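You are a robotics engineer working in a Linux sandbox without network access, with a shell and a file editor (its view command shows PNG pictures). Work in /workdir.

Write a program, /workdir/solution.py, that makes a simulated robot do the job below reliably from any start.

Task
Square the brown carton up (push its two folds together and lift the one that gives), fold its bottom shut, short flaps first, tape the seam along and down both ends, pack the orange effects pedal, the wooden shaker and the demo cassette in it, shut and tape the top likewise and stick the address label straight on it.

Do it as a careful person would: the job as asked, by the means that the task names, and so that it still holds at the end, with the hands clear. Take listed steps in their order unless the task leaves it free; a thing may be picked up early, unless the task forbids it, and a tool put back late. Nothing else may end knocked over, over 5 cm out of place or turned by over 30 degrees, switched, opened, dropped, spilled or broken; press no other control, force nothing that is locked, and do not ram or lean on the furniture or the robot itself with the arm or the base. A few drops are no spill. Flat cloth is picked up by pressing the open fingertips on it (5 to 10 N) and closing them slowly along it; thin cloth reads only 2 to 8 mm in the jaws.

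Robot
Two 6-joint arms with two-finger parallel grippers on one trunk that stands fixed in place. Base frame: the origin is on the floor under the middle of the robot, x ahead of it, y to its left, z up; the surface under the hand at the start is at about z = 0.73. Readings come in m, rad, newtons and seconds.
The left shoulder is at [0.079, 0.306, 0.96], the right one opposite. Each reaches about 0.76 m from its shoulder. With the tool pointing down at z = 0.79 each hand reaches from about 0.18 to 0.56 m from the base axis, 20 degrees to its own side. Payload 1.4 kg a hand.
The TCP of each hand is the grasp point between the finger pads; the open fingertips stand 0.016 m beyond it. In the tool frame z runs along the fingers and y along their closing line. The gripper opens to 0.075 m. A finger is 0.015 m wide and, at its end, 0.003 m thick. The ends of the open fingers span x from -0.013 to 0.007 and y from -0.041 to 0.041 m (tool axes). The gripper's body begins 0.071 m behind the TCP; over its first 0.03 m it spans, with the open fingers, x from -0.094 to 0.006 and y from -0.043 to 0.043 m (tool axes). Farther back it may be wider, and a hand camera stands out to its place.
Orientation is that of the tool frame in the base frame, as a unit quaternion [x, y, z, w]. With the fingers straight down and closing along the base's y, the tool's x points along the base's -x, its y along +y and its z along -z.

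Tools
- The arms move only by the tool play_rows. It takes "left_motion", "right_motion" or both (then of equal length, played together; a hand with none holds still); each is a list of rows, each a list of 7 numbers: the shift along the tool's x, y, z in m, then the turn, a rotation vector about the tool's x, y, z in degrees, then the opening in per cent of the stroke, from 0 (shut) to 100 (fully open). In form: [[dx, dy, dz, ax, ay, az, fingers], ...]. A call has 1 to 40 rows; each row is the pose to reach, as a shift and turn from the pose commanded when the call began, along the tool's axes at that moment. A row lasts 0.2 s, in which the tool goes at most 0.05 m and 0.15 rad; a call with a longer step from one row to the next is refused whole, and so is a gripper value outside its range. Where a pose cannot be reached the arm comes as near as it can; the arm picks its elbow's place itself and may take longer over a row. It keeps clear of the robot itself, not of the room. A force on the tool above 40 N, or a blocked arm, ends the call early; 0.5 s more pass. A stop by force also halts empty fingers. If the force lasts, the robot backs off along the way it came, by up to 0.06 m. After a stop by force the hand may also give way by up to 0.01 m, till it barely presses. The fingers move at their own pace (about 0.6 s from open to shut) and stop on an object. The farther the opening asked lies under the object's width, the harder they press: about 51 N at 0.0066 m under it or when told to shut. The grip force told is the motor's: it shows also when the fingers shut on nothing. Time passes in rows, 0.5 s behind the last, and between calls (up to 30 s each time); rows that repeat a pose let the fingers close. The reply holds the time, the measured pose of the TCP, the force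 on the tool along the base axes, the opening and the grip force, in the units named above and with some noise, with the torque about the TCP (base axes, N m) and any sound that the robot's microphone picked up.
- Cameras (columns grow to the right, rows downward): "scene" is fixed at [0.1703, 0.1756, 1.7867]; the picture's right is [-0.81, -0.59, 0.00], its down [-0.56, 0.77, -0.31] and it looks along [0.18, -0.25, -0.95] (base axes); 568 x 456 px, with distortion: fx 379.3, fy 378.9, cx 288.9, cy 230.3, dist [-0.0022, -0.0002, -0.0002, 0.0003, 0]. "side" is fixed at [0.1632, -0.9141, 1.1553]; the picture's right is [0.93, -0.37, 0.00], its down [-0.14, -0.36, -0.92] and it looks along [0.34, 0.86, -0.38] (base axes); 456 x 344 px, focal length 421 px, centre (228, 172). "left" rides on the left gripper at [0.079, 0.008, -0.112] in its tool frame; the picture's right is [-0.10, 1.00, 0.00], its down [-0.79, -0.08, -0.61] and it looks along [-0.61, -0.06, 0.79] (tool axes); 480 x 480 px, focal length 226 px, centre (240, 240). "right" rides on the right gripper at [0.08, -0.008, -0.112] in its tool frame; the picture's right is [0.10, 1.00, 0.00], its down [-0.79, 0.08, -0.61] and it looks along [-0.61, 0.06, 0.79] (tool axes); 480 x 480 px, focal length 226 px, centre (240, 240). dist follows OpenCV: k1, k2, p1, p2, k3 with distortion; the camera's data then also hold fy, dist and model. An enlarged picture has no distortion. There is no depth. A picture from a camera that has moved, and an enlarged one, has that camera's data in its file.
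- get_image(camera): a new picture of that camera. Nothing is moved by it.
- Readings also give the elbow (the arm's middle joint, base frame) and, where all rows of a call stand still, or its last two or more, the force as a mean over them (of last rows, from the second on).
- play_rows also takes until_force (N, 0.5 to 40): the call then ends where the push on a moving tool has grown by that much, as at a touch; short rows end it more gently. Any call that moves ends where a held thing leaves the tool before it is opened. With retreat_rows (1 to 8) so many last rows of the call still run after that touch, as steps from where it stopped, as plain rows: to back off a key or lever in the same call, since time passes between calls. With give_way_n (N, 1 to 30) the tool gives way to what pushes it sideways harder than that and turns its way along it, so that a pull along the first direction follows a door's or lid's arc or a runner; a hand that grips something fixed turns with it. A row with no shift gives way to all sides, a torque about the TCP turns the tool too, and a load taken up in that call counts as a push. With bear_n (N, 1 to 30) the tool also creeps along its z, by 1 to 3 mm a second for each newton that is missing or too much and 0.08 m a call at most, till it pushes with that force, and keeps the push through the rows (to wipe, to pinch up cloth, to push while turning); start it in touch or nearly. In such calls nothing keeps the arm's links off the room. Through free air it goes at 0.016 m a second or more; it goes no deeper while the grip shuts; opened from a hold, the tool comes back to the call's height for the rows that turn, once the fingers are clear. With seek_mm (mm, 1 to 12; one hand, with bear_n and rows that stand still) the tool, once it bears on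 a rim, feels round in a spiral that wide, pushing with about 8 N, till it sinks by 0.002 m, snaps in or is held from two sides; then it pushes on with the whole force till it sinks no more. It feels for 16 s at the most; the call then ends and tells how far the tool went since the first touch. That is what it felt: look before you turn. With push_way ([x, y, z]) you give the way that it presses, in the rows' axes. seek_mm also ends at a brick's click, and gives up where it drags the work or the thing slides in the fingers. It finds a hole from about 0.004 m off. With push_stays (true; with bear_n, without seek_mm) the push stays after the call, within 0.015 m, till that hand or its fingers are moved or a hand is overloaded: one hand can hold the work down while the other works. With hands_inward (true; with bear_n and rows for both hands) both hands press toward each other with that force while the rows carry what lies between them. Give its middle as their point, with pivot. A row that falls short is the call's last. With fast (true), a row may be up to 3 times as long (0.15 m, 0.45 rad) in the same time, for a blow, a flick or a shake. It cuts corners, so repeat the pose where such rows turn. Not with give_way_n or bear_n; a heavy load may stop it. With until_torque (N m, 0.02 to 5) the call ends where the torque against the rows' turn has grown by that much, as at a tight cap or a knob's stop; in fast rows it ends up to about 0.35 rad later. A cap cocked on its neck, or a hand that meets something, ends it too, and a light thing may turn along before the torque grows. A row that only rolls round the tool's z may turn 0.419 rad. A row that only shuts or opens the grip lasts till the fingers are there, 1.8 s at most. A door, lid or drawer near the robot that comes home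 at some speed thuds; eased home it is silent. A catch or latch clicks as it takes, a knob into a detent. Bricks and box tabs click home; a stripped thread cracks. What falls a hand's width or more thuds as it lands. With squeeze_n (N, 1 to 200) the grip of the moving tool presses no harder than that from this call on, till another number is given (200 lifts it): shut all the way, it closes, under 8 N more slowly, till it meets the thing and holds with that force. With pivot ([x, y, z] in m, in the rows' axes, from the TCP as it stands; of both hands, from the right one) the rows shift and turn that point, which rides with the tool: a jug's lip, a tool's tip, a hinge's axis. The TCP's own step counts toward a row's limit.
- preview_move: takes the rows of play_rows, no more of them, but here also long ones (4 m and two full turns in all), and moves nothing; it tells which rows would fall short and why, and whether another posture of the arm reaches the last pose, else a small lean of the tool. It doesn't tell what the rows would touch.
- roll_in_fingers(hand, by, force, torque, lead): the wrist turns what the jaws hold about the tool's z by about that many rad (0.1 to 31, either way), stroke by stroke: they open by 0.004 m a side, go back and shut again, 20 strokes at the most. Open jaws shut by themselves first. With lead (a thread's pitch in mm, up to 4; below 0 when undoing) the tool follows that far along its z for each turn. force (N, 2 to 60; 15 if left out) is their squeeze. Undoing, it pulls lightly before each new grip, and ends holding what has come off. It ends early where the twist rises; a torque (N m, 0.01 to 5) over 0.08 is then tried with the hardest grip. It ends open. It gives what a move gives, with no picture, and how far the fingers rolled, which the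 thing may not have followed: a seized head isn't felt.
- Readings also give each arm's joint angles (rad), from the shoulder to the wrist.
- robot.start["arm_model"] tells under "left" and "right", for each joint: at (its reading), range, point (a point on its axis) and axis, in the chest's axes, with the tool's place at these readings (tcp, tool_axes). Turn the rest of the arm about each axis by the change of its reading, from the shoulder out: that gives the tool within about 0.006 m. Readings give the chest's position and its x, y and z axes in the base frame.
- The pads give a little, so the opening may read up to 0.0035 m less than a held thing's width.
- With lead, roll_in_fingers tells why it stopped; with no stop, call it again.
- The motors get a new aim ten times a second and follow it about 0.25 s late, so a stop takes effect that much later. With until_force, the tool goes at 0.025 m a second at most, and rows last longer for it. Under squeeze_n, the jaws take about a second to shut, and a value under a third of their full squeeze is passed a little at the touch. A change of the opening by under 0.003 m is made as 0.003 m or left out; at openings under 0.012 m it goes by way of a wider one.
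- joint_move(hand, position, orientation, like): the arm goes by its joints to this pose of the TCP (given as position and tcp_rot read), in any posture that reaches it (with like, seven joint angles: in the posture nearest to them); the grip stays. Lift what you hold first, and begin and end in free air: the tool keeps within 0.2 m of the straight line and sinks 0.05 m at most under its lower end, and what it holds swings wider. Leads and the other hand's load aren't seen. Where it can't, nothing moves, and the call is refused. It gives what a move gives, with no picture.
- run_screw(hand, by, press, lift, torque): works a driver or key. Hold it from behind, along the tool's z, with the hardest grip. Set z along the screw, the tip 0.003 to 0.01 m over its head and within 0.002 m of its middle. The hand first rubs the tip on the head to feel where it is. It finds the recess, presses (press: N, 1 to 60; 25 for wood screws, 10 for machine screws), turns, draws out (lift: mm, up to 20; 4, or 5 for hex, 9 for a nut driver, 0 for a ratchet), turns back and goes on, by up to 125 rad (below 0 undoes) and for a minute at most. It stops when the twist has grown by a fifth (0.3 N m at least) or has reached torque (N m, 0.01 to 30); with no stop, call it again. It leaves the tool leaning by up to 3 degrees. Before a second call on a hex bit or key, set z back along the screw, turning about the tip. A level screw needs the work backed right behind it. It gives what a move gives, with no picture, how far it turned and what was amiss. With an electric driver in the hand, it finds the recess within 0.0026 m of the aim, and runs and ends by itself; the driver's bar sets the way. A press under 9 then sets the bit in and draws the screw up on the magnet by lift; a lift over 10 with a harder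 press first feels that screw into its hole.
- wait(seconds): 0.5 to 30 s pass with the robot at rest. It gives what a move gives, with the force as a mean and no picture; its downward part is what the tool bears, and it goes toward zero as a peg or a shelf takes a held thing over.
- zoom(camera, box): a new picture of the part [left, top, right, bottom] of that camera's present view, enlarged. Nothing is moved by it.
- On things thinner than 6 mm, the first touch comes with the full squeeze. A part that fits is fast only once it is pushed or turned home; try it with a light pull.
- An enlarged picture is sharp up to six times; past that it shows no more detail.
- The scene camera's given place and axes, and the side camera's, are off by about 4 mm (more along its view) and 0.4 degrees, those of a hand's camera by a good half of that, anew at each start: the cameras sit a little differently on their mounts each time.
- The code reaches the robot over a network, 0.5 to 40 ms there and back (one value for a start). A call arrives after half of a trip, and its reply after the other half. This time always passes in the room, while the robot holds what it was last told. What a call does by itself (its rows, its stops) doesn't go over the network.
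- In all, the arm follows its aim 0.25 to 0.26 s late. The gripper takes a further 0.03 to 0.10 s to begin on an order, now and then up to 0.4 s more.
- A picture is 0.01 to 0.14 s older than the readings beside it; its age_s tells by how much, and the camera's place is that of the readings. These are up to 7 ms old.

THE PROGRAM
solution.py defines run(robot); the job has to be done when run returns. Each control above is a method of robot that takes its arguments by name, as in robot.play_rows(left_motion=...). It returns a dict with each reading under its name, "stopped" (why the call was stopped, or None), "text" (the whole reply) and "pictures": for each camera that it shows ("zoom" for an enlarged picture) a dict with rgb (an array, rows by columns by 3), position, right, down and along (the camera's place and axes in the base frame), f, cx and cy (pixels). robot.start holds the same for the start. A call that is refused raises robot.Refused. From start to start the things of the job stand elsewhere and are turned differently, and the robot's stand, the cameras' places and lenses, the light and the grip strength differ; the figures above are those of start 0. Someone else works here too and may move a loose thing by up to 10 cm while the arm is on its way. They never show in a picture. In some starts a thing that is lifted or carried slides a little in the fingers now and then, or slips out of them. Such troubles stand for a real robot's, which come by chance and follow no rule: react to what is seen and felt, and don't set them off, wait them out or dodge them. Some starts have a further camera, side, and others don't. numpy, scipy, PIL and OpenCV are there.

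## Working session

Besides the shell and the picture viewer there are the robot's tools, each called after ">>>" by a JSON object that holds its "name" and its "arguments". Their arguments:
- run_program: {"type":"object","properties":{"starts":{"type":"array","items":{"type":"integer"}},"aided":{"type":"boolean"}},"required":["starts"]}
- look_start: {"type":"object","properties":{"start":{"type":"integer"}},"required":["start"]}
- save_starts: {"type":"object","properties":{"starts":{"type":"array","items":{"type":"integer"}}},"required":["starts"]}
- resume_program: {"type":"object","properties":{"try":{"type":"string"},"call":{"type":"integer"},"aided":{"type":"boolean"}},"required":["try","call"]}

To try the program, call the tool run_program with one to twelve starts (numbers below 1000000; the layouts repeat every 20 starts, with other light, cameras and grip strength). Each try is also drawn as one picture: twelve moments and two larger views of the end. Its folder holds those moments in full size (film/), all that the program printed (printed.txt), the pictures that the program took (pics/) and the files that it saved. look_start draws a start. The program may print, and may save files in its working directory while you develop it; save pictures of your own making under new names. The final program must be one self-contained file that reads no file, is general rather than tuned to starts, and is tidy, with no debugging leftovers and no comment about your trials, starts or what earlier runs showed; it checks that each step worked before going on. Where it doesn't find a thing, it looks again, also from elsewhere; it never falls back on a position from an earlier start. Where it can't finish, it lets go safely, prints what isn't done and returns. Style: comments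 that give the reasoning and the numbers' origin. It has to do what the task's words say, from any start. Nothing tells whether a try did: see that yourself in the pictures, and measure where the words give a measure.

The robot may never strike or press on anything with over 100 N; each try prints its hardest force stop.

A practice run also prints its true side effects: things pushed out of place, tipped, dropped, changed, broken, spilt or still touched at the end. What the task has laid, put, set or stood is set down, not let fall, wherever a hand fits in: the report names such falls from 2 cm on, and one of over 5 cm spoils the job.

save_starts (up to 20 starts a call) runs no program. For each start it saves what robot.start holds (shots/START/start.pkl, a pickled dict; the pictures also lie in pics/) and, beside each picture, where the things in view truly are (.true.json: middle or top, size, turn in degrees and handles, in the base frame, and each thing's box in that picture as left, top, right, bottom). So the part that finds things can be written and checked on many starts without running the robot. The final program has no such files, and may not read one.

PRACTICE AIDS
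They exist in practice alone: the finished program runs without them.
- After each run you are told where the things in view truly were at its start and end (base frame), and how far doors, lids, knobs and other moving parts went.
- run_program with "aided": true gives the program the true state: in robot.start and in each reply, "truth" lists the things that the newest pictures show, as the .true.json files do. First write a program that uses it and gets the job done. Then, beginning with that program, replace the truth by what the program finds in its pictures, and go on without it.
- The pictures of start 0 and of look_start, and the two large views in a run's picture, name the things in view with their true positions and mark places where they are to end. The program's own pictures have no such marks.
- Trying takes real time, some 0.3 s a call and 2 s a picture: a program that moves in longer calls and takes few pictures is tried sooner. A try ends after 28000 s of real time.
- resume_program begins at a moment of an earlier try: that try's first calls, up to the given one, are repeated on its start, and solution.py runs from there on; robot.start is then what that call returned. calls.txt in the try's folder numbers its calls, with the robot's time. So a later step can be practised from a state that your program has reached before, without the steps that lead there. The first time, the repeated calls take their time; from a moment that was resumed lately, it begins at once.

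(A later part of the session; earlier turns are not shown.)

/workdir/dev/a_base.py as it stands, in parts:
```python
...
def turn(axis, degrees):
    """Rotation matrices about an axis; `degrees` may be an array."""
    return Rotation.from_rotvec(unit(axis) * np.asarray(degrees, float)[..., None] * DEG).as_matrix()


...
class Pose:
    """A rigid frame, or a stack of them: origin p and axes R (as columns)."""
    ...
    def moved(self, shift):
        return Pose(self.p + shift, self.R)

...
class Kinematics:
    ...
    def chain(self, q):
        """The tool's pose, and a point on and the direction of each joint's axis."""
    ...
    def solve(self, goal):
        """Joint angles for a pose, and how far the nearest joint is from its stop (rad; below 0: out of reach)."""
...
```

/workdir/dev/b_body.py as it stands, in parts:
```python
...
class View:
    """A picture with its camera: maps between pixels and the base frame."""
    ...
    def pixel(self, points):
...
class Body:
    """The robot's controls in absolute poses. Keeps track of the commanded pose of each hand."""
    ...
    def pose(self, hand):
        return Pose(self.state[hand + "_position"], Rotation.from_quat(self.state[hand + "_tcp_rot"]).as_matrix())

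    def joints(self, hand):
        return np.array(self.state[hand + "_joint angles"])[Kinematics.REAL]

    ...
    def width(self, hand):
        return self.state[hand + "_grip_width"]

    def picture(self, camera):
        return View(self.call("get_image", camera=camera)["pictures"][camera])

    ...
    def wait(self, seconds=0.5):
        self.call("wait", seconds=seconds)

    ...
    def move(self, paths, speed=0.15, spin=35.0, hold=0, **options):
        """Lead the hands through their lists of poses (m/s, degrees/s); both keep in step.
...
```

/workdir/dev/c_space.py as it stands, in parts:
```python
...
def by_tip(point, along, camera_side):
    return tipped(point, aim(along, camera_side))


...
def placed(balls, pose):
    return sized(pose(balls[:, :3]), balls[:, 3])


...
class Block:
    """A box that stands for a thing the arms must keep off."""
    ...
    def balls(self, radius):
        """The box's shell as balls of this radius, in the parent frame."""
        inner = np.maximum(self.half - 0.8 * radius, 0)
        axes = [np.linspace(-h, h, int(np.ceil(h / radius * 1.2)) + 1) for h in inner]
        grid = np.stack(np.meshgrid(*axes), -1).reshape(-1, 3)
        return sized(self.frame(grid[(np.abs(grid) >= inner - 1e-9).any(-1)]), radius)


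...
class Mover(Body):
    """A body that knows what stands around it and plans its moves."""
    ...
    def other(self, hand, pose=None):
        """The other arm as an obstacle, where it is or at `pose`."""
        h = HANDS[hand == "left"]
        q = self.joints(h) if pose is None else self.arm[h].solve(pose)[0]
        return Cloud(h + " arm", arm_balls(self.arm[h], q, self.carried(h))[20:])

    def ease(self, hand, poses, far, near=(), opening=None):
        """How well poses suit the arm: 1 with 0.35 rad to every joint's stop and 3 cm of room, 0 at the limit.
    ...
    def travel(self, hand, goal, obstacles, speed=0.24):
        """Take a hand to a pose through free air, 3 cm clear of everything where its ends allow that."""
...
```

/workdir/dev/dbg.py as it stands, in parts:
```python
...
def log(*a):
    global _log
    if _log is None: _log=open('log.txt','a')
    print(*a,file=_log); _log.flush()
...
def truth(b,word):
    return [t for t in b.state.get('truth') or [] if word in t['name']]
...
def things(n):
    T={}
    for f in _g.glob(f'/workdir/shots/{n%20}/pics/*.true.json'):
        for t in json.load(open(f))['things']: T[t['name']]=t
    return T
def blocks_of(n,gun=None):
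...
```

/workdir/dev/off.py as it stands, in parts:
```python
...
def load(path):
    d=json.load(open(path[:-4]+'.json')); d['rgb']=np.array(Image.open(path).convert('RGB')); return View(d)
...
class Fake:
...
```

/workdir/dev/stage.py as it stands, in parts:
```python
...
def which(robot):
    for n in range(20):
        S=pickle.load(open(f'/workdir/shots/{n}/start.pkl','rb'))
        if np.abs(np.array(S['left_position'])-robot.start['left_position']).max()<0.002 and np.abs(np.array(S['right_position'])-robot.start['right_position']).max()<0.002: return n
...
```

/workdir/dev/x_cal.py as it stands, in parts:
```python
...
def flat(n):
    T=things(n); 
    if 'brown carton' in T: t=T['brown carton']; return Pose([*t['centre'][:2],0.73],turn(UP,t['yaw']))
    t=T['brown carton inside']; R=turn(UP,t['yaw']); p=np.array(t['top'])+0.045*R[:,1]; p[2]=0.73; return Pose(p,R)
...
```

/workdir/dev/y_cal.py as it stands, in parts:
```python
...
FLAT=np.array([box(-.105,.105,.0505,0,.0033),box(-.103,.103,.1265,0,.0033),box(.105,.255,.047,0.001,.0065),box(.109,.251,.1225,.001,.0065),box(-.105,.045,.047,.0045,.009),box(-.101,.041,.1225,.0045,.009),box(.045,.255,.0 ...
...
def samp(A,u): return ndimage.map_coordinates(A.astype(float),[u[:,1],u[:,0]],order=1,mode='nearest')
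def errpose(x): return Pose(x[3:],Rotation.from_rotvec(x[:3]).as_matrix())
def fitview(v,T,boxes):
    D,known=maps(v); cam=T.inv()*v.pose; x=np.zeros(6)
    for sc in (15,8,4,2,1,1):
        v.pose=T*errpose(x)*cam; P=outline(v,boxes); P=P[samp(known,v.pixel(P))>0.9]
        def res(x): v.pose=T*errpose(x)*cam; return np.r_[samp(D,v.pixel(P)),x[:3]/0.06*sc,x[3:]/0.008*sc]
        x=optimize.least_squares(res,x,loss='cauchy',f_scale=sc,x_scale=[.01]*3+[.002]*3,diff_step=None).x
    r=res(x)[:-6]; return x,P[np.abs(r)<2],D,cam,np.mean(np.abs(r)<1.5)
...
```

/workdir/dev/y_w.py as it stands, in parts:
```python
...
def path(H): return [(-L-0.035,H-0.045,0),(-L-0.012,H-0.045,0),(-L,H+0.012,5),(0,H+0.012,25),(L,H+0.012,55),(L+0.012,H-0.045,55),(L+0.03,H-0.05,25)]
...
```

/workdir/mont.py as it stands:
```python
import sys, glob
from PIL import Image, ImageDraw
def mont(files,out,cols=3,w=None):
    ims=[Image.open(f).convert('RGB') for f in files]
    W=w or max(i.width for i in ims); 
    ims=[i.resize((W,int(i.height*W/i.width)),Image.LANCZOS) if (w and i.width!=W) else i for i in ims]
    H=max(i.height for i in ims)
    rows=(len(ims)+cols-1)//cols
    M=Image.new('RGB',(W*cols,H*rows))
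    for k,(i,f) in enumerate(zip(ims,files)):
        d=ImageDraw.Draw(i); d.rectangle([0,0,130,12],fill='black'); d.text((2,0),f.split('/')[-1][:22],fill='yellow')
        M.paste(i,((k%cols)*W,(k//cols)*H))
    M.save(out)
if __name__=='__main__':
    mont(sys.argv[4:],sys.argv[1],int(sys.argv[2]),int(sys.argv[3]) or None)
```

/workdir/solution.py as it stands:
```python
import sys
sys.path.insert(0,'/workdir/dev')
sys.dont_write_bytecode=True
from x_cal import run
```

```bash
cd /workdir/dev; for f in gunlib x_m x_n x_p x_q x_r x_s x_cal y_cal; do echo "#### $f"; cat $f.py; done
```

```text
#### gunlib
from dbg import *
ROLLER=vec(0.1415,-0.05,0)
def grip(gx,gam,flip=True,deep=0.0):
    z=vec(np.sin(gam*DEG),0,-np.cos(gam*DEG))
    return Pose(vec(gx,-0.017,0)+z*deep,aim(z,vec(1 if flip else -1,0,0)))
def gun(roller,t,psi):
    x=-(UP*np.cos(psi*DEG)+t*np.sin(psi*DEG)); z=np.cross(UP,t); R=np.column_stack([x,np.cross(z,x),z])
    return Pose(roller-R@ROLLER,R)
def jpath(b,h,P,n=6):
    q0=b.arm[h].solve(b.cmd[h])[0]; q1=b.arm[h].solve(P)[0]
    return [b.arm[h].chain(q0+(q1-q0)*s)[0] for s in np.linspace(0,1,n+1)[1:-1]]+[P]
#### x_m
from x_l import *
from gunlib import *
G0=Pose([0.424,-0.571,0.759],turn(UP,10)); B0=blocks_of(9)
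GUNBALLS=np.array([(0.036+0.027*cos(a),0.009+0.027*sin(a),0,0.034) for a in range(0,360,45)]+[(x,-0.017,0,0.018) for x in np.arange(-0.14,-0.02,0.02)]+[(x,y,z,0.014) for x,y in ((0.1415,-0.05),(0.12,-0.03),(0.1,-0.03)) for z in (-0.016,0,0.016)])
def boxblock(K,rim,extra=0.05): return [Block('tube',Pose(K(0,0,(rim+extra)/2),K.R),(0.216,0.156,rim+extra))]
def spin(b,S):
    K=frame(b); rim=0.178; goal=-65; now=bearing(K.R[:,0]); h='right'
    f=Fold(K,Y,rim,1,0,0); best=max([(min(b.ease(h,(P:=Fold(K,Y,rim,fl,fw,0).outer(49,0.056,49,0.003)).turned(UP,a,K.p),B,[panel(K.turned(UP,a),-Y,rim,50)],0.02) for a in (0,goal-now)),fl,fw) for fl in (1,-1) for fw in (-30,-15,0,15,30)]); log(best)
    P=Fold(K,Y,rim,*best[1:],0).outer(49,0.056,49,0.003)
    b.move({h:[pc(0.022)]}); b.travel(h,P.moved(-0.05*P.R[:,2]),B+boxblock(K,rim)); b.move({h:[P,0]},speed=0.06,hold=3)
    Ps=[P.turned(UP,a,K.p) for a in np.linspace(0,goal-now,4)]
    b.move({h:Ps},speed=0.06,spin=20,hold=2); b.move({h:[30,30,30,Ps[-1].moved(-0.05*Ps[-1].R[:,2])]},speed=0.06)
    b.travel(h,HOME[h],B+boxblock(K.turned(UP,goal-now),rim))
    S.K=frame(b)
def getgun(b,S):
    h='right'; S.g=g=grip(-0.055,15,deep=0.006); P=G0*g; K=S.K
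    for a in range(0,40,2):
        Q=P.turned(UP,a)
        if b.arm[h].solve(Q)[1]>0.04: break
    log('turn',a)
    b.move({h:[100]}); b.travel(h,Q.moved(0.07*UP),B+boxblock(K,0.178)); handlook(b,h,G0(0.11,-0.03,0),0.07)
    b.move({h:[Q,0]},speed=0.08,hold=5); st(b,h,'grasp')
    for z in (0.02,0.05,0.1):
        if b.move({h:Q.moved(z*UP)},speed=0.06,hold=2): raise Failed('lost')
    b.load[h]=placed(GUNBALLS,g.inv()); t=-K.R[:,0]
    b.travel(h,gun(K(0.16,0,0.2),t,0)*g,B0+boxblock(K,0.178),speed=0.12); st(b,h,'there')
    X=(b.pose(h)*g.inv())(ROLLER); look(b,'side',X,0.06); look(b,'side',X+0.08*UP,0.22); log(truth(b,'gun')); b.picture(h)
STEPS=[square,over,stand3,short1,short2,pair,spin,getgun]
def run(robot): stages(robot,STEPS)
#### x_n
from x_m import *
RIM=0.18
def holder(b,K,u0,rim=RIM,w=0.06):
    t=-K.R[:,0]; n=K.R[:,1]; c=[]
    for lean in (20,30,40,50,60):
        for yaw in (-20,-10,0,10,20):
            for fl in (1,-1):
                R=turn(UP,yaw)@aim(-t*sin(lean)-UP*cos(lean),fl*UP)
                c.append((min(b.ease('left',tipped(K(u0,0,rim+z),R),B0,boxblock(K,rim,0),w) for z in (0,0.06))-abs(yaw)/100,lean,yaw,fl,R))
    c.sort(key=lambda x:-x[0]); log(c[0][:4]); return c[0][4]
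def gat(b,S,s,z,psi,F=(0,0),lat=0):
    """roller centre s along travel from the carton's middle, z above the top; F = (along t, up) exerted"""
    K=S.K; t=-K.R[:,0]; G=gun(K(-s,lat,RIM+z),t,psi)
    return b.arm['right'].pushing(G*S.g,(4.3*UP,G(0.025,0,0)),(F[0]*t+F[1]*UP,G(ROLLER)))
def see(b,S,tag,s=0.1,cam='side'):
    G=b.pose('right')*S.g.inv(); X=G(ROLLER); look(b,cam,X,s); K=S.K; t=-K.R[:,0]; x=K.inv()(X); F=b.force('right')-vec(0,0,-4.3)
    T=b.state['truth']; A={''.join(w[0] for w in q['name'].split()[2:]):q['now'] for q in T if 'now' in q}
    c=[np.round((K.inv()(np.array(q['centre']))-(0,-0.0767,0.126))*1000) for q in T if q['name']=='brown carton']
    log(f'[{b.robot._n}]',tag,'s %.0f lat %.0f z %.0f'%(-x[0]*1000,x[1]*1000,(x[2]-RIM)*1000),'psi %.0f'%np.degrees(np.arctan2(-G.R[:,0]@t,-G.R[2,0])),'F',np.round(F@np.column_stack([t,K.R[:,1],UP]),1),'L %.0f'%b.force('left')[2],A.get('fbf'),A.get('bbf'),*c,[q for q in T if 'tape' in q['name'] and 'gun' not in q['name']] or '')
def hold(b,S):
    assert b.width('right')>0.015
    K=S.K; h='left'; S.Rh=R=holder(b,K,-0.03); P=lambda z: tipped(K(-0.03,0,RIM+z),R)
    b.move({'right':gat(b,S,-0.16,0.0,-10)})
    b.move({h:[pc(0.06)]}); b.travel(h,P(0.08),B0+boxblock(K,RIM))
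    b.move({h:[P(0.045),push(b,h,P(0.02),-9*UP),push(b,h,P(0),-16*UP)]},speed=0.06,hold=2); see(b,S,'held',0.2)
def wall(b,S):
    go=lambda *a,**k: b.move({'right':gat(b,S,*a,**k)},speed=0.04,spin=15,hold=2)
    go(-0.14,-0.05,-10); see(b,S,'near')
    for F in (2,6,9): go(-0.12,-0.05,-10,(F,0)); see(b,S,f'press {F}',0.07)
    for z in (-0.03,-0.012): go(-0.12,z,-10,(7,1)); see(b,S,f'up',0.07)
    for a in (30,60,90): go(-0.108-0.012*cos(a),0.012*sin(a),-10+a/6,(7*cos(a)+1,-7*sin(a))); see(b,S,f'round {a}',0.07)
    for s in (-0.08,-0.05): go(s,0.012,5,(1,-7)); see(b,S,'top')
    look(b,'scene',S.K(0,0,RIM),0.18)
STEPS=STEPS+[hold,wall]
def run(robot): stages(robot,STEPS)
#### x_p
from x_n import *
def roller(b,S):
    x=S.K.inv()((b.pose('right')*S.g.inv())(ROLLER)); return -x[0],x[2]-RIM
def top(b,S):
    go=lambda *a,hold=1,**k: b.move({'right':gat(b,S,*a,**k)},speed=0.04,spin=15,hold=hold)
    go(-0.14,-0.055,-10); go(-0.12,-0.055,-10,(2,0),hold=2); go(-0.116,-0.055,-10,(4,0),hold=2); see(b,S,'press',0.07); sw=roller(b,S)[0]
    z=-0.012; go(sw,z,-10,(4,0))
    while roller(b,S)[0]<sw+0.022 and z<0.03:
        z+=0.003; go(sw+max(z,0),z,-10,(4,0)); log(round(z,3),np.round(roller(b,S),4))
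    see(b,S,'over',0.07); s,zt=roller(b,S); S.zt=zt; S.sw=sw
    for s,F in zip(np.linspace(s+0.01,-0.03,3),(3,5,5)): go(s,zt,-5,(2,-F),hold=2); see(b,S,'top')
def h2plan(b,S):
    K=S.K; t=-K.R[:,0]; c=[]
    far=B+[b.other('left',gun(K(-s,0,RIM+z),t,psi)*S.g) for s,z,psi in ((-0.03,0.012,-5),(0.05,0.012,25),(0.11,0.012,55),(0.12,-0.055,58),(0.13,-0.055,20))]
    for s in (0.0,0.03,0.06,0.09):
        Ps,sc=b.options('left',tipped(K(-s,0.06,RIM),GRID),far,boxblock(K,RIM,0),0); i=sc.argmax(); c.append((sc[i],s,Ps[i]))
    c.sort(key=lambda x:-x[0]); log([np.round(x[:2],2) for x in c]); describe(b,'left',[c[0][2]]); return c[0][2]
def swap(b,S):
    K=S.K; h='left'; P=h2plan(b,S)
    Q=tipped(K(-0.03,0,RIM),S.Rh); b.move({h:[Q,Q.moved(0.04*UP-0.02*K.R[:,0])]},speed=0.06); see(b,S,'released',0.16)
    b.move({h:[0]}); b.travel(h,P.moved(0.03*UP),B+boxblock(K,RIM,0)); b.move({h:[P,push(b,h,P,-14*UP)]},speed=0.06,hold=1); see(b,S,'H2',0.2)
def end(b,S):
    go=lambda *a,hold=1,**k: b.move({'right':gat(b,S,*a,**k)},speed=0.04,spin=15,hold=hold)
    zt=roller(b,S)[1]; se=S.sw+0.012+0.2167
    for s,psi in ((0.04,20),(0.07,45),(se-0.012,58)): go(s,zt,psi,(1.5,-5),hold=2); see(b,S,'top')
    zt=roller(b,S)[1]
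    while roller(b,S)[1]>zt-0.008 and s<se+0.04:
        s+=0.006; go(s,zt,58,(1.5,-4)); log(round(s,3),np.round(roller(b,S),4))
    s,z=roller(b,S); look(b,'scene',S.K(-0.1,0,RIM),0.1)
    go(s,zt-0.024,58,(-2,0)); see(b,S,'wall',0.1,'scene'); s,z=roller(b,S)
    for z in (-0.03,-0.055): go(s,z,58,(-4,-1)); see(b,S,'wall',0.1,'scene')
    S.se=s
STEPS=STEPS[:-1]+[top,swap,end]
def run(robot): stages(robot,STEPS)
if __name__=='__main__':
    import glob; b,S,*_=pickle.load(open(sorted(glob.glob('/workdir/ck/223*'))[0],'rb')); import x_f; log=x_f.log=print; h2plan(b,S)
#### x_q
from x_p import *
def cut(b,S):
    go=lambda *a,hold=2,**k: b.move({'right':gat(b,S,*a,**k)},speed=0.04,spin=15,hold=hold)
    s,z=roller(b,S); X=S.K(-0.11,0,RIM-0.04)
    for psi in (45,33):
        go(s,z,psi,(-3,0))
    see(b,S,f'psi {psi}',0.1,'scene')
    go(s+0.03,z,45); go(s+0.05,z,50,lat=-0.04); see(b,S,'away',0.12,'scene'); handlook(b,'left',X,0.08)
    go(s+0.05,z+0.02,50,lat=-0.09); see(b,S,'away',0.12,'scene'); handlook(b,'left',X,0.08); look(b,'side',X,0.15)
STEPS=STEPS+[cut]
def run(robot): stages(robot,STEPS)
#### x_r
from x_q import *
def putgun(b,S):
    h='right'; K=S.K; P=G0*S.g
    for a in range(0,40,2):
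        Q=P.turned(UP,a)
        if b.arm[h].solve(Q)[1]>0.04: break
    log('turn',a)
    L=b.pose('left'); L=Pose(L.p,L.R); b.move({'left':[L,L.moved(0.06*UP+0.02*K.R[:,1])]},speed=0.08); b.travel('left',HOME['left'],B+boxblock(K,RIM,0))
    b.travel(h,Q.moved(0.08*UP),B0+boxblock(K,RIM,0),speed=0.15)
    b.move({h:b.arm[h].pushing(Q.moved(0.012*UP),(4.3*UP,(Q*S.g.inv())(0.025,0,0)))},speed=0.08,hold=2); st(b,h,'low'); look(b,'side',G0.p,0.15); log(truth(b,'gun'))
    b.move({h:Q},speed=0.03,hold=2); st(b,h,'down'); b.move({h:[100,100,100,100,Q.moved(0.08*UP)]},speed=0.08); b.load[h]=np.zeros((0,4)); look(b,'side',G0.p,0.15); log(truth(b,'gun'))
    b.travel(h,HOME[h],B+boxblock(K,RIM,0))
LEANS=orientations(50,10,24)
def twisting(options,axes,wanted):
    cost,back=None,[]
    for k,(poses,scores) in enumerate(options):
        own=np.exp(-4*scores)
        if k:
            before=options[k-1][0].R
            D=poses.R[:,None]@before.swapaxes(1,2)[None]
            v=Rotation.from_matrix(D.reshape(-1,3,3)).as_rotvec().reshape(len(own),-1,3)
            tw=v@axes[k]; ang=np.linalg.norm(v,axis=-1)
            total=cost+0.1*ang**2*(1+(ang/0.9)**4)+8*(tw-wanted[k]*DEG)**2
            back.append(total.argmin(1)); own=own+total.min(1)
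        cost=own
    chosen=[int(cost.argmin())]
    for table in reversed(back): chosen.insert(0,int(table[chosen[0]]))
    return [o[0][i] for o,i in zip(options,chosen)],[o[1][i] for o,i in zip(options,chosen)]
def plan_flip(b,K,K2,spot,sg):
    A0=Pose(K(0,0,0.118),K.R); A1=Pose(K2(0,0,0.062),K2.R)
    frames=[A0,A0.moved(0.10*UP)]+[spot]*5+[A1.moved(0.13*UP),A1]; tau=sg*np.array([0,0,10,50,90,130,170,180,180.])
    out={}
    for h,e in (('left',-1),('right',1)):
        o=[]
        for F,t in zip(frames,tau):
            Kc=F*Pose(R=turn(X,t)); box=Block('box',Pose(Kc(0,0,-0.028),Kc.R),(0.216,0.156,0.18))
            Rs=F.R@turn(Y,e*90)@LEANS
            o.append(b.options(h,tipped(F(e*0.108,0,0),Rs),B,[box],0))
        Ps,sc=twisting(o,[F.R[:,0] for F in frames],np.diff(tau,prepend=0))
        tw=np.cumsum([rotvec(Q.R@P.R.T)@F.R[:,0]/DEG for P,Q,F in zip(Ps,Ps[1:],frames[1:])])
        log(h,np.round(sc,1),np.round(tw),'lean',[int(np.degrees(np.arccos(abs(P.R[:,2]@F.R[:,0])))) for P,F in zip(Ps,frames)]); out[h]=Ps
    return out,frames,tau
def flip(b,S):
    K=S.K; K2=Pose((0.39,-0.17,0.73),turn(UP,-80)); spot=Pose((0.44,-0.04,0.99),turn(UP,-90))
    Ps,frames,tau=plan_flip(b,K,K2,spot,SG); E={'left':-1,'right':1}
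    b.move({h:[0] for h in HANDS})
    for h in HANDS: b.travel(h,Ps[h][0].moved(E[h]*0.03*K.R[:,0]+0.02*UP),B+boxblock(K,RIM,0))
    def at(h,k,F,w=0.4): return push(b,h,Ps[h][k],-E[h]*F*frames[k].R[:,0]+w*UP)
    def show(tag,k):
        look(b,'side',frames[k].p,0.2); log(tag,[(np.round(t['centre'],3),t['yaw'],t['tilt']) for t in b.state['truth'] if t['name']=='brown carton'],b.force('left'),b.force('right'),'gap %.4f'%np.linalg.norm(b.pose('left')(0,0,TIP)-b.pose('right')(0,0,TIP)))
    b.move({h:[Ps[h][0].moved(E[h]*0.012*K.R[:,0]),at(h,0,2,0),at(h,0,FS,0)] for h in HANDS},speed=0.04,hold=2); show('squeezed',0)
    for k in range(1,len(frames)):
        b.move({h:at(h,k,FS) for h in HANDS},speed=0.08,spin=30); show(f'tau {tau[k]}',k)
    b.move({h:[Ps[h][-1],Ps[h][-1].moved(E[h]*0.03*K2.R[:,0]+0.02*UP)] for h in HANDS},speed=0.05); show('free',-1)
SG=1; FS=7
STEPS=STEPS+[putgun,flip]
def run(robot): stages(robot,STEPS)
if __name__=='__main__':
    from off import Fake
    import time
    b=Mover(Fake(9)); log=print; K=Pose((0.37,-0.176,0.73),turn(UP,-66)); K2=Pose((0.39,-0.17,0.73),turn(UP,-80))
    for sp in ((0.44,-0.04,0.99),(0.4,-0.1,0.99)):
      for sg in (1,-1):
        t=time.time(); plan_flip(b,K,K2,Pose(sp,turn(UP,-90)),sg); print(sp,sg,time.time()-t)
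#### x_s
from x_r import *
def cpose(b):
    T={t['name']:np.array(t['centre']) for t in b.state['truth'] if 'centre' in t}
    try:
        L_,R_=T['brown carton left wall'],T['brown carton right wall']; c=(L_+R_)/2
        n=c-T['brown carton'] if 'brown carton' in T else T['brown carton back wall']-c
    except KeyError: return None
    return Pose(c,aim(np.cross(R_-L_,n),R_-L_))
ENDS=orientations(60,10,24)
def lay(b,S):
    K=S.K; E={'left':-1,'right':1}; u_,v_=K.R[:,0],K.R[:,1]
    piv=vec(0,-0.042,0.14); p0=K(piv); rad=np.hypot(0.12,0.14); 
    edge=K(0,-0.075,0); arc=lambda a,dz=0: edge+turn(u_,-a)@K.R@vec(0,-0.12,0.14)+dz*UP
    way=[p0,p0+0.02*UP,p0+0.04*UP,p0+0.06*UP+0.02*v_,arc(60,0.025),arc(60,-0.002),arc(70,-0.003),arc(80,-0.003),arc(90,-0.004)]
    R={}
    for h,e in E.items():
        Rs=K.R@turn(Y,e*90)@ENDS; wall=Block('wall',Pose(K(0,0,0.15),K.R),(0.216,0.4,0.4))
        Ps,sc=smoothest([b.options(h,tipped(p+e*0.108*u_,Rs),B,[wall],0,liking=0.3*np.abs(Rs[:,:,2]@u_)) for p in way],weight=2)
        R[h]=[Q.R for Q in Ps]; log(h,sc,[np.round(K.R.T@Q.R[:,2],2).tolist() for Q in Ps[::4]],np.round(K.R.T@Ps[0].R[:,0],2))
    near=lambda p: int(np.argmin([np.linalg.norm(p-w) for w in way]))
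    P=lambda h,p,out=0: tipped(p+E[h]*(0.108+out)*u_,R[h][near(p)])
    b.move({h:[0] for h in HANDS})
    for h in HANDS: b.travel(h,P(h,p0+0.02*UP,0.03),B+boxblock(K,RIM,0))
    at=lambda h,p,F,w=0.4: push(b,h,P(h,p),-E[h]*F*u_+w*UP)
    def show(tag,p):
        look(b,'side',p,0.2); C=cpose(b)
        if C: log(tag,'c',np.round(K.inv()(C.p)*1000),'rot',np.round(rotvec(K.R.T@C.R)/DEG),'tips',[np.round(C.inv()(b.pose(h)(0,0,TIP))*1000) for h in HANDS],b.force('left')@K.R//0.1*0.1,b.force('right')@K.R//0.1*0.1)
    b.move({h:[P(h,p0,0.012),at(h,p0,2,0),at(h,p0,FS,0)] for h in HANDS},speed=0.04,hold=2); show('squeezed',p0)
    for k,p in enumerate(way[1:]):
        b.move({h:at(h,p,FS) for h in HANDS},speed=0.06); show(k,p)
    b.move({h:[P(h,p),P(h,p+0.02*UP,0.03)] for h in HANDS},speed=0.05); show('free',p)
    for h in HANDS: b.travel(h,HOME[h],B+[Block('c',Pose(K(0,0.015,0.078),K.R),(0.22,0.2,0.16))])
STEPS=STEPS[:-1]+[lay]
def run(robot): stages(robot,STEPS)
#### x_cal
from stage import *
CAM={h:Pose([0.0795,0.008*s,-0.112],Rotation.from_matrix(np.column_stack([[-0.1*s,1,0],[-0.79,-0.08*s,-0.61],[-0.61,-0.06*s,0.79]])).as_matrix()) for h,s in (('left',1),('right',-1))}
def flat(n):
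    T=things(n); 
    if 'brown carton' in T: t=T['brown carton']; return Pose([*t['centre'][:2],0.73],turn(UP,t['yaw']))
    t=T['brown carton inside']; R=turn(UP,t['yaw']); p=np.array(t['top'])+0.045*R[:,1]; p[2]=0.73; return Pose(p,R)
def run(robot):
    b=Mover(robot); n=which(robot); C=flat(n); M=C(0.075,0,0); rng=np.random.default_rng(1)
    B=[Block('low',Pose((0.5,0,0.77)),(1.2,2,0.1)),Block('sign',Pose(C(0.1,0.4,0.15),C.R),(0.6,0.2,0.36))]
    G=orientations(80,10,24); data=[]
    HOME={'left':by_tip(vec(0.2,0.55,0.97),vec(0.2,0.4,-1),vec(-1,-1,0)),'right':by_tip(vec(0.2,-0.6,0.97),vec(0.2,-0.4,-1),vec(-1,1,0))}
    for h in HANDS: b.travel(h,HOME[h],B)
    b.picture('scene'); look(b,'scene',M,0.25)
    for h in HANDS:
        cam=Pose(np.zeros((len(G),3)),G)*CAM[h]; P=Pose.stack([Pose(M-cam.R[i,:,2]*d-cam.p[i],G[i]) for d in (0.28,0.36) for i in range(len(G))])
        ok=(b.ease(h,P,B,(),0.075)>0.6)&((P*CAM[h]).R[:,2,2]<-0.55); P=P[ok]; q=b.arm[h].solve(P)[0]
        ch=[0]
        for k in range(11): ch.append(int(np.linalg.norm((q[:,None]-q[ch])*vec(2,1,1,1,1,0.7),axis=-1).min(1).argmax()))
        ch.sort(key=lambda i:q[i,5])
        for i in ch:
            try: b.travel(h,P[i],B)
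            except Failed as e: log(e); continue
            b.wait(0.5); r=b.call('get_image',camera=h)
            data.append((h,b.joints(h),b.pose(h),b.cmd[h],r['pictures'][h]))
        b.travel(h,HOME[h],B)
    pickle.dump(data,open('cal.pkl','wb'))
#### y_cal
from off import *
from x_cal import flat
import itertools
CUBE=np.array(list(itertools.product((-1,1),repeat=3)),float)
LINKS=[(i,j) for i in range(8) for j in range(i) if np.abs(CUBE[i]-CUBE[j]).sum()==2]
def box(u0,u1,v,z0,z1): return (CUBE+1)/2*vec(u1-u0,2*v,z1-z0)+vec(u0,-v,z0)
FLAT=np.array([box(-.105,.105,.0505,0,.0033),box(-.103,.103,.1265,0,.0033),box(.105,.255,.047,0.001,.0065),box(.109,.251,.1225,.001,.0065),box(-.105,.045,.047,.0045,.009),box(-.101,.041,.1225,.0045,.009),box(.045,.255,.0505,.009,.0123),box(.047,.253,.1265,.009,.0123)])
def outline(v,boxes):
    H,W=v.rgb.shape[:2]; m=np.zeros((H*2,W*2),np.uint8)
    for B in boxes: cv2.fillConvexPoly(m,cv2.convexHull(np.round(v.pixel(B)*2*16).astype(np.int32)),1,shift=4)
    P=np.vstack([np.linspace(B[i],B[j],int(np.linalg.norm(B[i]-B[j])/0.006)+2)[1:-1] for B in boxes for i,j in LINKS])
    u=np.round(v.pixel(P)*2).astype(int); ok=(u>4).all(1)&(u<[2*W-5,2*H-5]).all(1); P,u=P[ok],u[ok]
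    return P[cv2.erode(m,np.ones((3,3),np.uint8))[u[:,1],u[:,0]]==0]
def maps(v):
    L=np.log(cv2.GaussianBlur(v.rgb.astype(np.float32),(0,0),0.7)+4); a=L[...,0]-L[...,1]; bb=L[...,2]-L[...,1]
    green=(a<-0.02)&(bb<-0.08); card=(a>=-0.02)&(a<0.42)&(bb<-0.25)&(bb>-0.7)
    card=ndimage.binary_opening(card,iterations=1)|(card&ndimage.binary_dilation(ndimage.binary_opening(card,iterations=2),iterations=2)); green=ndimage.binary_opening(green,iterations=1)
    D=ndimage.distance_transform_edt(~card)-ndimage.distance_transform_edt(~green)
    D=np.where(np.abs(D)<3,cv2.GaussianBlur(D,(0,0),0.8),D); D-=np.clip(D,-.5,.5)*0
    return D,ndimage.binary_erosion(ndimage.binary_closing(card|green,iterations=2),iterations=3)
def samp(A,u): return ndimage.map_coordinates(A.astype(float),[u[:,1],u[:,0]],order=1,mode='nearest')
def errpose(x): return Pose(x[3:],Rotation.from_rotvec(x[:3]).as_matrix())
def fitview(v,T,boxes):
    D,known=maps(v); cam=T.inv()*v.pose; x=np.zeros(6)
    for sc in (15,8,4,2,1,1):
        v.pose=T*errpose(x)*cam; P=outline(v,boxes); P=P[samp(known,v.pixel(P))>0.9]
        def res(x): v.pose=T*errpose(x)*cam; return np.r_[samp(D,v.pixel(P)),x[:3]/0.06*sc,x[3:]/0.008*sc]
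        x=optimize.least_squares(res,x,loss='cauchy',f_scale=sc,x_scale=[.01]*3+[.002]*3,diff_step=None).x
    r=res(x)[:-6]; return x,P[np.abs(r)<2],D,cam,np.mean(np.abs(r)<1.5)
if __name__=='__main__':
  ims=[]
  for n in (0,18):
    b=Body(Fake(n)); C=flat(n); boxes=np.array([C(B) for B in FLAT]); data=pickle.load(open(f'/workdir/runs/056_start{n}/cal.pkl','rb'))
    for hand in HANDS:
        F=[]
        for h,q,T,cmd,pic in data:
            if h!=hand: continue
            v=View(pic); x,P,D,cam,inl=fitview(v,T,boxes); F.append((v,q,T,P,D,cam,x))
            if n==18: print(n,h,np.round(q,1),'rot',np.round(x[:3]/DEG,1),'t',np.round(x[3:]*1000),len(P),round(inl,2))
            im=v.rgb.copy()
            for u in v.pixel(P): cv2.circle(im,tuple(np.round(u).astype(int).tolist()),1,(255,0,255),-1)
            ims.append(im)
        arm=b.arm[hand]
        def model(p,q,T,kind):
            E=T.inv()*arm.chain(q)[0]
            if kind=='tool': return T*errpose(p[:6])
            return arm.chain(q+p[6:12])[0]*E.inv()*errpose(p[:6]*(kind=='both'))
        print(n,hand,'free rms',np.sqrt(np.mean(np.concatenate([samp(D,v.pixel(P)) for v,q,T,P,D,cam,x in F])**2)).round(2))
        for kind in ('tool','joints','both'):
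            def res(p):
                r=[]
                for v,q,T,P,D,cam,x in F: v.pose=model(p,q,T,kind)*cam; r.append(samp(D,v.pixel(P)))
                return np.concatenate(r+[p/np.r_[[.06]*3,[.008]*3,[.03]*6]])
            p=optimize.least_squares(res,np.zeros(12),loss='soft_l1',x_scale=0.01).x
            print('  ',kind,'rms',np.sqrt(np.mean(res(p)**2)).round(2),np.round(p[:3]/DEG,1),np.round(p[3:6]*1000),np.round(p[6:]/DEG,1))
  Image.fromarray(np.vstack([np.hstack([cv2.resize(i[:330],(300,206),interpolation=cv2.INTER_AREA) for i in ims[k:k+5]]) for k in (0,12,36)])).save('/workdir/v/a.png')
```

View /workdir/start0/pics/000_scene.png

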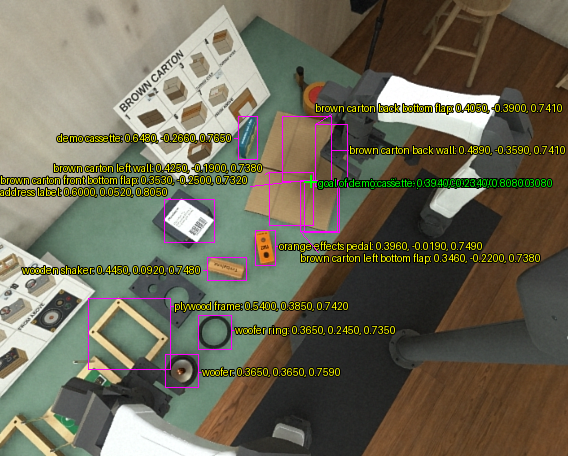

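```bash
cd /workdir/dev; cat > y_cal2.py <<'EOF'
from y_cal import *
import os
def gather(run,n):
    f=f'/workdir/ck/../v/cal_{run}_{n}.pkl'
    if os.path.exists(f): return pickle.load(open(f,'rb'))
    C=flat(n); boxes=np.array([C(B) for B in FLAT]); data=pickle.load(open(f'/workdir/runs/{run}_start{n}/cal.pkl','rb')); F={h:[] for h in HANDS}
    for h,q,T,cmd,pic in data:
        v=View(pic); x,P,D,cam,inl=fitview(v,T,boxes)
        # quadratic stand-in: jacobian at optimum
        def res(x): v.pose=T*errpose(x)*cam; return samp(D,v.pixel(P))
        r0=res(x); J=np.column_stack([(res(x+e*1e-3)-res(x-e*1e-3))/2e-3 for e in np.eye(6)])
        F[h].append(dict(q=q,T=T,cmd=cmd,x=x,H=J.T@J/len(P),n=len(P),inl=inl))
    pickle.dump(F,open(f,'wb')); return F
def gravity(arm,q):
    T,pts,ax=arm.chain(q)
    masses=[(1.47,(pts[1]+pts[2])/2,2),(0.98,(pts[2]+pts[3])/2,3),(0.47,pts[4],4),(0.4,T(arm.wrist),5),(0.55,T(-0.044,0,-0.11),6),(0.08,T(0.08,0,-0.12),6)]
    return np.array([sum(np.cross(ax[j],c-pts[j])@(-9.81*m*UP) for m,c,k in masses if j<k) for j in range(6)])
if __name__=='__main__':
    sets=[]
    for n in (0,18):
        b=Body(Fake(n)); F=gather('056',n)
        for h in HANDS:
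            for d in F[h]:
                d['tau']=gravity(b.arm[h],d['q']); d['L']=np.linalg.cholesky(d['H']+1e-6*np.eye(6)).T
                T,pts,ax=b.arm[h].chain(d['q']); d['J']=np.vstack([d['T'].R.T@ax.T,d['T'].R.T@np.cross(ax,d['T'].p-pts).T])
                d['lag']=d['q']-b.arm[h].solve(d['cmd'])[0]
            sets.append(F[h])
    for d in sets[0]: print(np.round(d['tau'],2),np.round(d['lag']/DEG,1),np.round(np.linalg.lstsq(d['J'],d['x'],rcond=None)[0]/DEG,1),d['n'])
    for name,use in (('off',(0,0,0)),('flex',(1,0,0)),('lash',(0,1,0)),('both',(1,1,0)),('all',(1,1,1))):
        def res(p,out=False):
            r=[];g=p[48:]
            for i,S in enumerate(sets):
                o=p[i*12:i*12+6]; t=p[i*12+6:i*12+12]
                for d in S:
                    dq=o+use[0]*g[:6]*d['tau']+use[1]*g[6:12]*np.tanh(d['tau']/0.05)+use[2]*g[12:18]*d['lag']
                    r.append(d['L']@(d['J']@dq+t-d['x']))
            r=np.array(r)
            if out: return np.sqrt((r**2).sum(1)).reshape(4,-1)
            return np.r_[r.ravel()*2,(p[:48].reshape(4,12)/np.r_[[.04]*6,[.004]*3,[.0025]*3]).ravel(),g[:12]/0.1,g[12:]/2]
        p=optimize.least_squares(res,np.zeros(66)).x
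        print(name,np.sqrt((res(p,True)**2).mean(1)).round(2),'flex',np.round(p[48:54]/DEG,2),'lash',np.round(p[54:60]/DEG,2),'lag',np.round(p[60:],2))
        for i in range(4): print('    ',np.round(p[i*12:i*12+6]/DEG,1),np.round(p[i*12+6:i*12+9]/DEG,1),np.round(p[i*12+9:i*12+12]*1000,1))
EOF
time python3 y_cal2.py
```

```text
[ 0.   12.21  5.84  1.07 -0.06  0.06] [ 0.1 -0.6  0.6  0.1 -0.1  0.3] [ 0.3 -3.9  8.9 -8.9 -0.5  3.7] 167
[ 0.   10.91  5.48  1.19 -0.11  0.07] [ 0.2 -0.7  0.3  0.1 -0.2  0.2] [ 0.9 -1.4  4.  -5.9 -0.2  3.6] 165
[ 0.   11.77  5.46  1.03 -0.22  0.06] [ 0.  -0.3 -0.1 -0.3 -0.1  0.3] [ 1.3  0.3  1.3 -3.7  1.3  4. ] 164
[ 0.   12.83  5.52  0.73 -0.29  0.06] [ 0.1 -0.3  0.9 -0.5 -0.1 -0.3] [ 0.7  2.  -3.8  2.5 -0.1  6.6] 125
[ 0.   12.76  5.68  0.76 -0.14  0.05] [ 0.3  0.6  0.4  0.   0.3 -0.2] [ 0.8 -4.9 10.4 -8.7 -0.1  4.2] 176
[ 0.   11.92  5.6   0.84 -0.19  0.06] [ 0.   0.5  0.2  0.1 -0.4 -0.2] [ 0.5 -2.   4.6 -5.2 -0.4  4.3] 139
[ 0.   12.64  5.5   0.57 -0.17  0.05] [-0.  -1.2  1.4 -0.8 -0.3 -0. ] [ 0.9 -3.7  7.9 -6.6 -0.1  5. ] 140
[ 0.   12.12  5.56  0.69  0.16 -0.05] [-0.  -0.4  0.3  0.6  0.3 -0. ] [ 1.  -2.9  6.4 -7.4  0.8  5.2] 163
[ 0.   11.78  5.37  0.78  0.25 -0.07] [-0.1 -0.4  0.6 -0.4 -0.1 -0.2] [ 0.2 -3.5  6.6 -7.1  0.1  4.8] 134
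[ 0.   11.07  5.31  1.01  0.2  -0.06] [ 0.2  0.6 -0.2  0.3 -0.4 -0. ] [ 0.9 -2.6  6.  -7.5  0.6  4.6] 176
[ 0.   12.91  5.6   0.78  0.29 -0.04] [ 0.3 -0.4  0.3  0.4  0.5 -0.8] [  0.5  -6.1  12.2 -10.8   0.2   4.7] 120
[ 0.   12.15  5.79  0.99  0.16 -0.05] [-0.1  0.2  0.7 -0.6 -0.4 -0.2] [ 0.8 -3.8  8.9 -9.2  0.6  4.5] 142
off [2.2  1.81 1.99 1.77] flex [0. 0. 0. 0. 0. 0.] lash [0. 0. 0. 0. 0. 0.] lag [0. 0. 0. 0. 0. 0.]
     [ 0.  -0.5  1.5 -3.1 -1.3  4.3] [ 0.1 -0.4 -0. ] [ 2.1 -1.6 -3. ]
     [ 1.1 -1.   0.4  0.2  1.8 -0.6] [-0.   0.5 -0. ] [-2.4  0.5  6. ]
     [ 0.9 -0.   0.4 -2.5 -0.1  3.1] [ 0.5 -0.5 -0. ] [ 6.9 -1.  -9.4]
     [-1.9 -1.5  1.7  0.  -2.8  1.1] [ 0.3  0.1 -0. ] [-3.8  2.2  7.1]
flex [2.21 1.69 1.81 1.73] flex [-0.   -0.01  0.22 -0.08 -0.45 -3.27] lash [0. 0. 0. 0. 0. 0.] lag [0. 0. 0. 0. 0. 0.]
     [-0.  -0.4  0.4 -3.3 -1.3  4.3] [ 0.  -0.4 -0. ] [ 1.7 -1.8 -3.8]
     [ 1.  -1.  -0.2 -0.1  1.7 -0.7] [-0.1  0.4 -0. ] [-2.3  0.4  5.5]
     [ 0.9 -0.  -0.4 -2.9 -0.   3.1] [ 0.5 -0.5 -0. ] [  6.5  -1.1 -10.2]
     [-1.8 -1.3  0.7 -0.1 -2.8  1.1] [ 0.4  0.  -0. ] [-3.6  2.3  5.6]
lash [2.18 1.63 2.   1.59] flex [-0.  0. -0. -0. -0.  0.] lash [-0.   -0.76  0.92  0.2   0.06 -0.12] lag [0. 0. 0. 0. 0. 0.]
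     [ 0.   0.2  0.7 -3.4 -1.3  4.3] [ 0.1 -0.3 -0. ] [ 2.  -1.7 -3.1]
     [ 1.1 -0.4 -0.5  0.2  1.8 -0.6] [ 0.   0.5 -0. ] [-2.4  0.8  6.7]
     [ 0.9  0.7 -0.5 -2.8 -0.1  3.1] [ 0.5 -0.5 -0. ] [ 6.8 -1.  -9.3]
     [-1.9 -0.6  0.4  0.3 -2.9  1. ] [ 0.4  0.1 -0. ] [-3.3  1.9  6.8]
both [2.14 1.6  1.79 1.68] flex [ 0.   -0.01  0.19 -0.25 -1.24  9.45] lash [-0.   -0.55  0.24  0.15  0.18 -0.85] lag [0. 0. 0. 0. 0. 0.]
     [ 0.   0.3  0.4 -3.5 -1.2  4.3] [ 0.1 -0.4 -0. ] [ 2.1 -1.6 -4.2]
     [ 1.  -0.4 -0.4 -0.1  1.7 -0.6] [ 0.   0.4 -0. ] [-2.2  0.8  5.5]
     [ 0.9  0.5 -0.4 -3.1 -0.   3.1] [ 0.5 -0.5 -0. ] [  6.5  -1.1 -10.5]
     [-1.8 -0.5  0.4 -0.  -2.8  1.1] [ 0.4  0.  -0. ] [-3.2  2.   4.9]
all [1.8  1.52 1.83 1.61] flex [-0.   -0.01  0.22 -0.29 -1.59  9.18] lash [ 0.   -0.37 -0.05  0.16  0.24 -0.84] lag [ 0.7  -0.01 -0.03 -0.06  0.1  -0.24]
     [ 0.   0.5 -0.  -3.4 -1.2  4.3] [ 0.  -0.3 -0. ] [ 3.  -1.8 -6. ]
     [ 1.1 -0.5 -0.3 -0.1  1.7 -0.7] [-0.1  0.4 -0. ] [-1.9  0.6  4.8]
     [ 0.9  0.3 -0.1 -3.2  0.   3.1] [ 0.4 -0.6 -0. ] [  6.3  -1.8 -10.5]
     [-1.8 -0.5  0.4 -0.  -2.8  1.1] [ 0.4  0.  -0. ] [-2.9  1.8  4.2]
real	0m6.214s
user	0m6.608s
sys	0m0.180s
```

```bash
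cd /workdir; python3 - <<'EOF'
import json,glob
d=json.load(open('shots/0/pics/000_scene.true.json'))
print({k:v for k,v in d.items() if k!='things'})
for t in d['things']: print(t)
EOF
cat go.sh last.sh; cat shots/0/pics/000_left.json
```

```text
{'time_s': 0.0}
{'name': 'orange effects pedal', 'centre': [0.396, -0.019, 0.749], 'size': [0.04, 0.092, 0.039], 'yaw': 48.0, 'tilt': 0, 'foot_top_z': [0.73, 0.769], 'box': [255, 230, 275, 265]}
{'name': 'brown carton inside', 'top': [0.394, -0.234, 0.808], 'size': [0.198, 0.138], 'yaw': -69.0}
{'name': 'wooden shaker', 'centre': [0.445, 0.092, 0.748], 'size': [0.036, 0.1, 0.036], 'yaw': -69.0, 'tilt': 0, 'foot_top_z': [0.73, 0.766], 'box': [207, 257, 246, 280]}
{'name': 'demo cassette', 'centre': [0.648, -0.266, 0.765], 'size': [0.109, 0.017, 0.07], 'yaw': -70.0, 'tilt': 0, 'foot_top_z': [0.73, 0.8], 'box': [238, 116, 257, 159]}
{'name': 'address label', 'centre': [0.6, 0.052, 0.805], 'size': [0.076, 0.114, 0.0], 'yaw': -88.0, 'tilt': 0, 'foot_top_z': [0.804, 0.806], 'box': [164, 199, 214, 242]}
{'name': 'woofer', 'centre': [0.365, 0.365, 0.759], 'size': [0.08, 0.08, 0.058], 'yaw': -90.0, 'tilt': 0, 'foot_top_z': [0.73, 0.788], 'box': [165, 354, 198, 387]}
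{'name': 'brass thumb nut', 'centre': [0.345, 0.463, 0.737], 'size': [0.021, 0.021, 0.014], 'yaw': -90.0, 'tilt': 0, 'foot_top_z': [0.73, 0.744]}
{'name': 'brown carton left bottom flap', 'centre': [0.346, -0.22, 0.738], 'handles': [[0.326, -0.253, 0.739]], 'moves': 'turns', 'axis': [0.35, -0.94, 0.03], 'pivot': [0.382, -0.207, 0.738], 'now': 0.0, 'shut_open': [90.0, 0.0], 'box': [300, 181, 337, 231]}
{'name': 'brown carton front bottom flap', 'centre': [0.353, -0.25, 0.732], 'handles': [[0.313, -0.228, 0.732]], 'moves': 'turns', 'axis': [-0.35, 0.94, 0.0], 'pivot': [0.389, -0.236, 0.732], 'now': 0.0, 'shut_open': [90.0, 0.0], 'box': [304, 180, 339, 232]}
{'name': 'brass thumb nut', 'centre': [0.4, 0.463, 0.737], 'size': [0.021, 0.021, 0.014], 'yaw': -90.0, 'tilt': 0, 'foot_top_z': [0.73, 0.744]}
{'name': 'brown carton back bottom flap', 'centre': [0.405, -0.39, 0.741], 'handles': [[0.389, -0.432, 0.741]], 'moves': 'turns', 'axis': [0.35, -0.94, 0.0], 'pivot': [0.441, -0.377, 0.741], 'now': 0.0, 'shut_open': [90.0, 0.0], 'box': [315, 124, 347, 186]}
{'name': 'woofer ring', 'centre': [0.365, 0.245, 0.735], 'size': [0.088, 0.088, 0.011], 'yaw': -90.0, 'tilt': 0, 'foot_top_z': [0.73, 0.741], 'box': [198, 315, 231, 349]}
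{'name': 'brown carton left wall', 'centre': [0.425, -0.19, 0.738], 'moves': 'turns', 'axis': [-0.94, -0.35, 0.0], 'pivot': [0.452, -0.261, 0.739], 'now': 2.0, 'shut_open': [90.0, 0.0], 'box': [269, 172, 313, 225]}
{'name': 'brown carton right bottom flap', 'centre': [0.42, -0.417, 0.734], 'handles': [[0.383, -0.405, 0.734]], 'moves': 'turns', 'axis': [-0.35, 0.94, -0.03], 'pivot': [0.455, -0.404, 0.734], 'now': -0.0, 'shut_open': [90.0, 0.0]}
{'name': 'brown carton back wall', 'centre': [0.489, -0.359, 0.741], 'moves': 'turns', 'axis': [-0.94, -0.35, 0.0], 'pivot': [0.525, -0.457, 0.739], 'now': 178.0, 'shut_open': [90.0, 0.0], 'box': [282, 116, 331, 181]}
{'name': 'plywood frame', 'centre': [0.54, 0.385, 0.742], 'size': [0.18, 0.115, 0.024], 'yaw': 0.0, 'tilt': 0, 'foot_top_z': [0.73, 0.754], 'box': [88, 298, 170, 369]}
#!/bin/bash
# go.sh module : make solution.py a stub that runs dev/<module>.run
cat > /workdir/solution.py <<EOT
import sys
sys.path.insert(0,'/workdir/dev')
sys.dont_write_bytecode=True
from $1 import run
EOT
#!/bin/bash
# last.sh [cols] [width]: log of the newest run, and a montage of its pictures in v/a.png
d=$(ls -dt /workdir/runs/*/ | head -1); echo $d; cat $d/log.txt | cut -c1-220
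python3 /workdir/mont.py /workdir/v/a.png ${1:-3} ${2:-0} $(ls $d/pics/*.png | grep -v /000_)
{"position": [0.2217, 0.4031, 1.0722], "right": [0.0932, 0.9956, 0.0141], "down": [0.786, -0.0824, 0.6127], "along": [0.6111, -0.046, -0.7901], "f": 225.9, "cx": 240.0, "cy": 240.0, "age_s": 0.041}
```

```bash
cd /workdir/dev; cat > x_cal2.py <<'EOF'
from stage import *
def run(robot):
    b=Mover(robot); n=which(robot); T=things(n); rng=np.random.default_rng(n); B=blocks_of(n)
    low=[Block('low',Pose((0.5,0,0.77)),(1.2,2,0.16)),Block('sign',Pose((0.95,0,0.9)),(0.6,2,0.5))]
    HOME={'left':by_tip(vec(0.2,0.55,0.99),vec(0.2,0.4,-1),vec(-1,-1,0)),'right':by_tip(vec(0.2,-0.6,0.99),vec(0.2,-0.4,-1),vec(-1,1,0))}
    for h in HANDS: b.travel(h,HOME[h],B)
    data=[]
    for h,name in (('left','wooden shaker'),('right','demo cassette')):
        t=T[name]; F=Pose(t['centre'],turn(UP,t['yaw'])); long=F.R[:,1] if h=='left' else F.R[:,0]
        c=[Pose(F.p+(0.012 if h=='right' else 0.008)*UP,aim(-UP*cos(l)+long*sin(l),s*long)) for s in (1,-1) for l in (-30,-15,0,15,30)]
        O=[k for k in B if k.name!=name]
        P=c[int(np.argmax([b.ease(h,p,O,(),0.075) for p in c]))]
        b.travel(h,P.moved(0.1*UP),B); b.move({h:[P,0]},speed=0.08,hold=5); b.move({h:P.moved(0.14*UP)}); log(h,b.width(h))
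        b.load[h]=placed(Block('x',F,t['size']).balls(0.012),P.inv())
        b.picture(h); log(truth(b,name))
        arm=b.arm[h]; q=rng.uniform(arm.low+0.15,arm.high-0.15,(60000,6)); Q=arm.chain(q)[0]; sg=1 if h=='left' else -1
        ok=(Q.p[:,0]>0.25)&(Q.p[:,0]<0.62)&(sg*Q.p[:,1]>-0.22)&(sg*Q.p[:,1]<0.5)&(Q.p[:,2]<1.15)&(Q.p[:,2]>0.85)&(Q.R[:,2,2]<0.1)
        q=q[ok][:1500]; Q=arm.chain(q)[0]; ok=(b.ease(h,Q,low+[b.other(h)],(),0.04)>0.45)&(np.abs(arm.solve(Q)[0]-q).max(1)<0.1); q=q[ok][:60]; log(len(q))
        left=list(range(len(q))); cur=b.joints(h)
        while left:
            i=min(left,key=lambda i:np.abs(q[i]-cur).max()); left.remove(i); cur=q[i]
            try: b.travel(h,arm.chain(q[i])[0],low)
            except Failed as e: log(e); continue
            b.wait(0.5)
            if not truth(b,name): b.picture(h)
            data.append((h,b.joints(h),b.pose(h),b.cmd[h],truth(b,name),b.width(h)))
        b.travel(h,HOME[h],low)
    pickle.dump(data,open('cal.pkl','wb'))
EOF
cd ..; ./go.sh x_cal2
```

```text
(no output)
```

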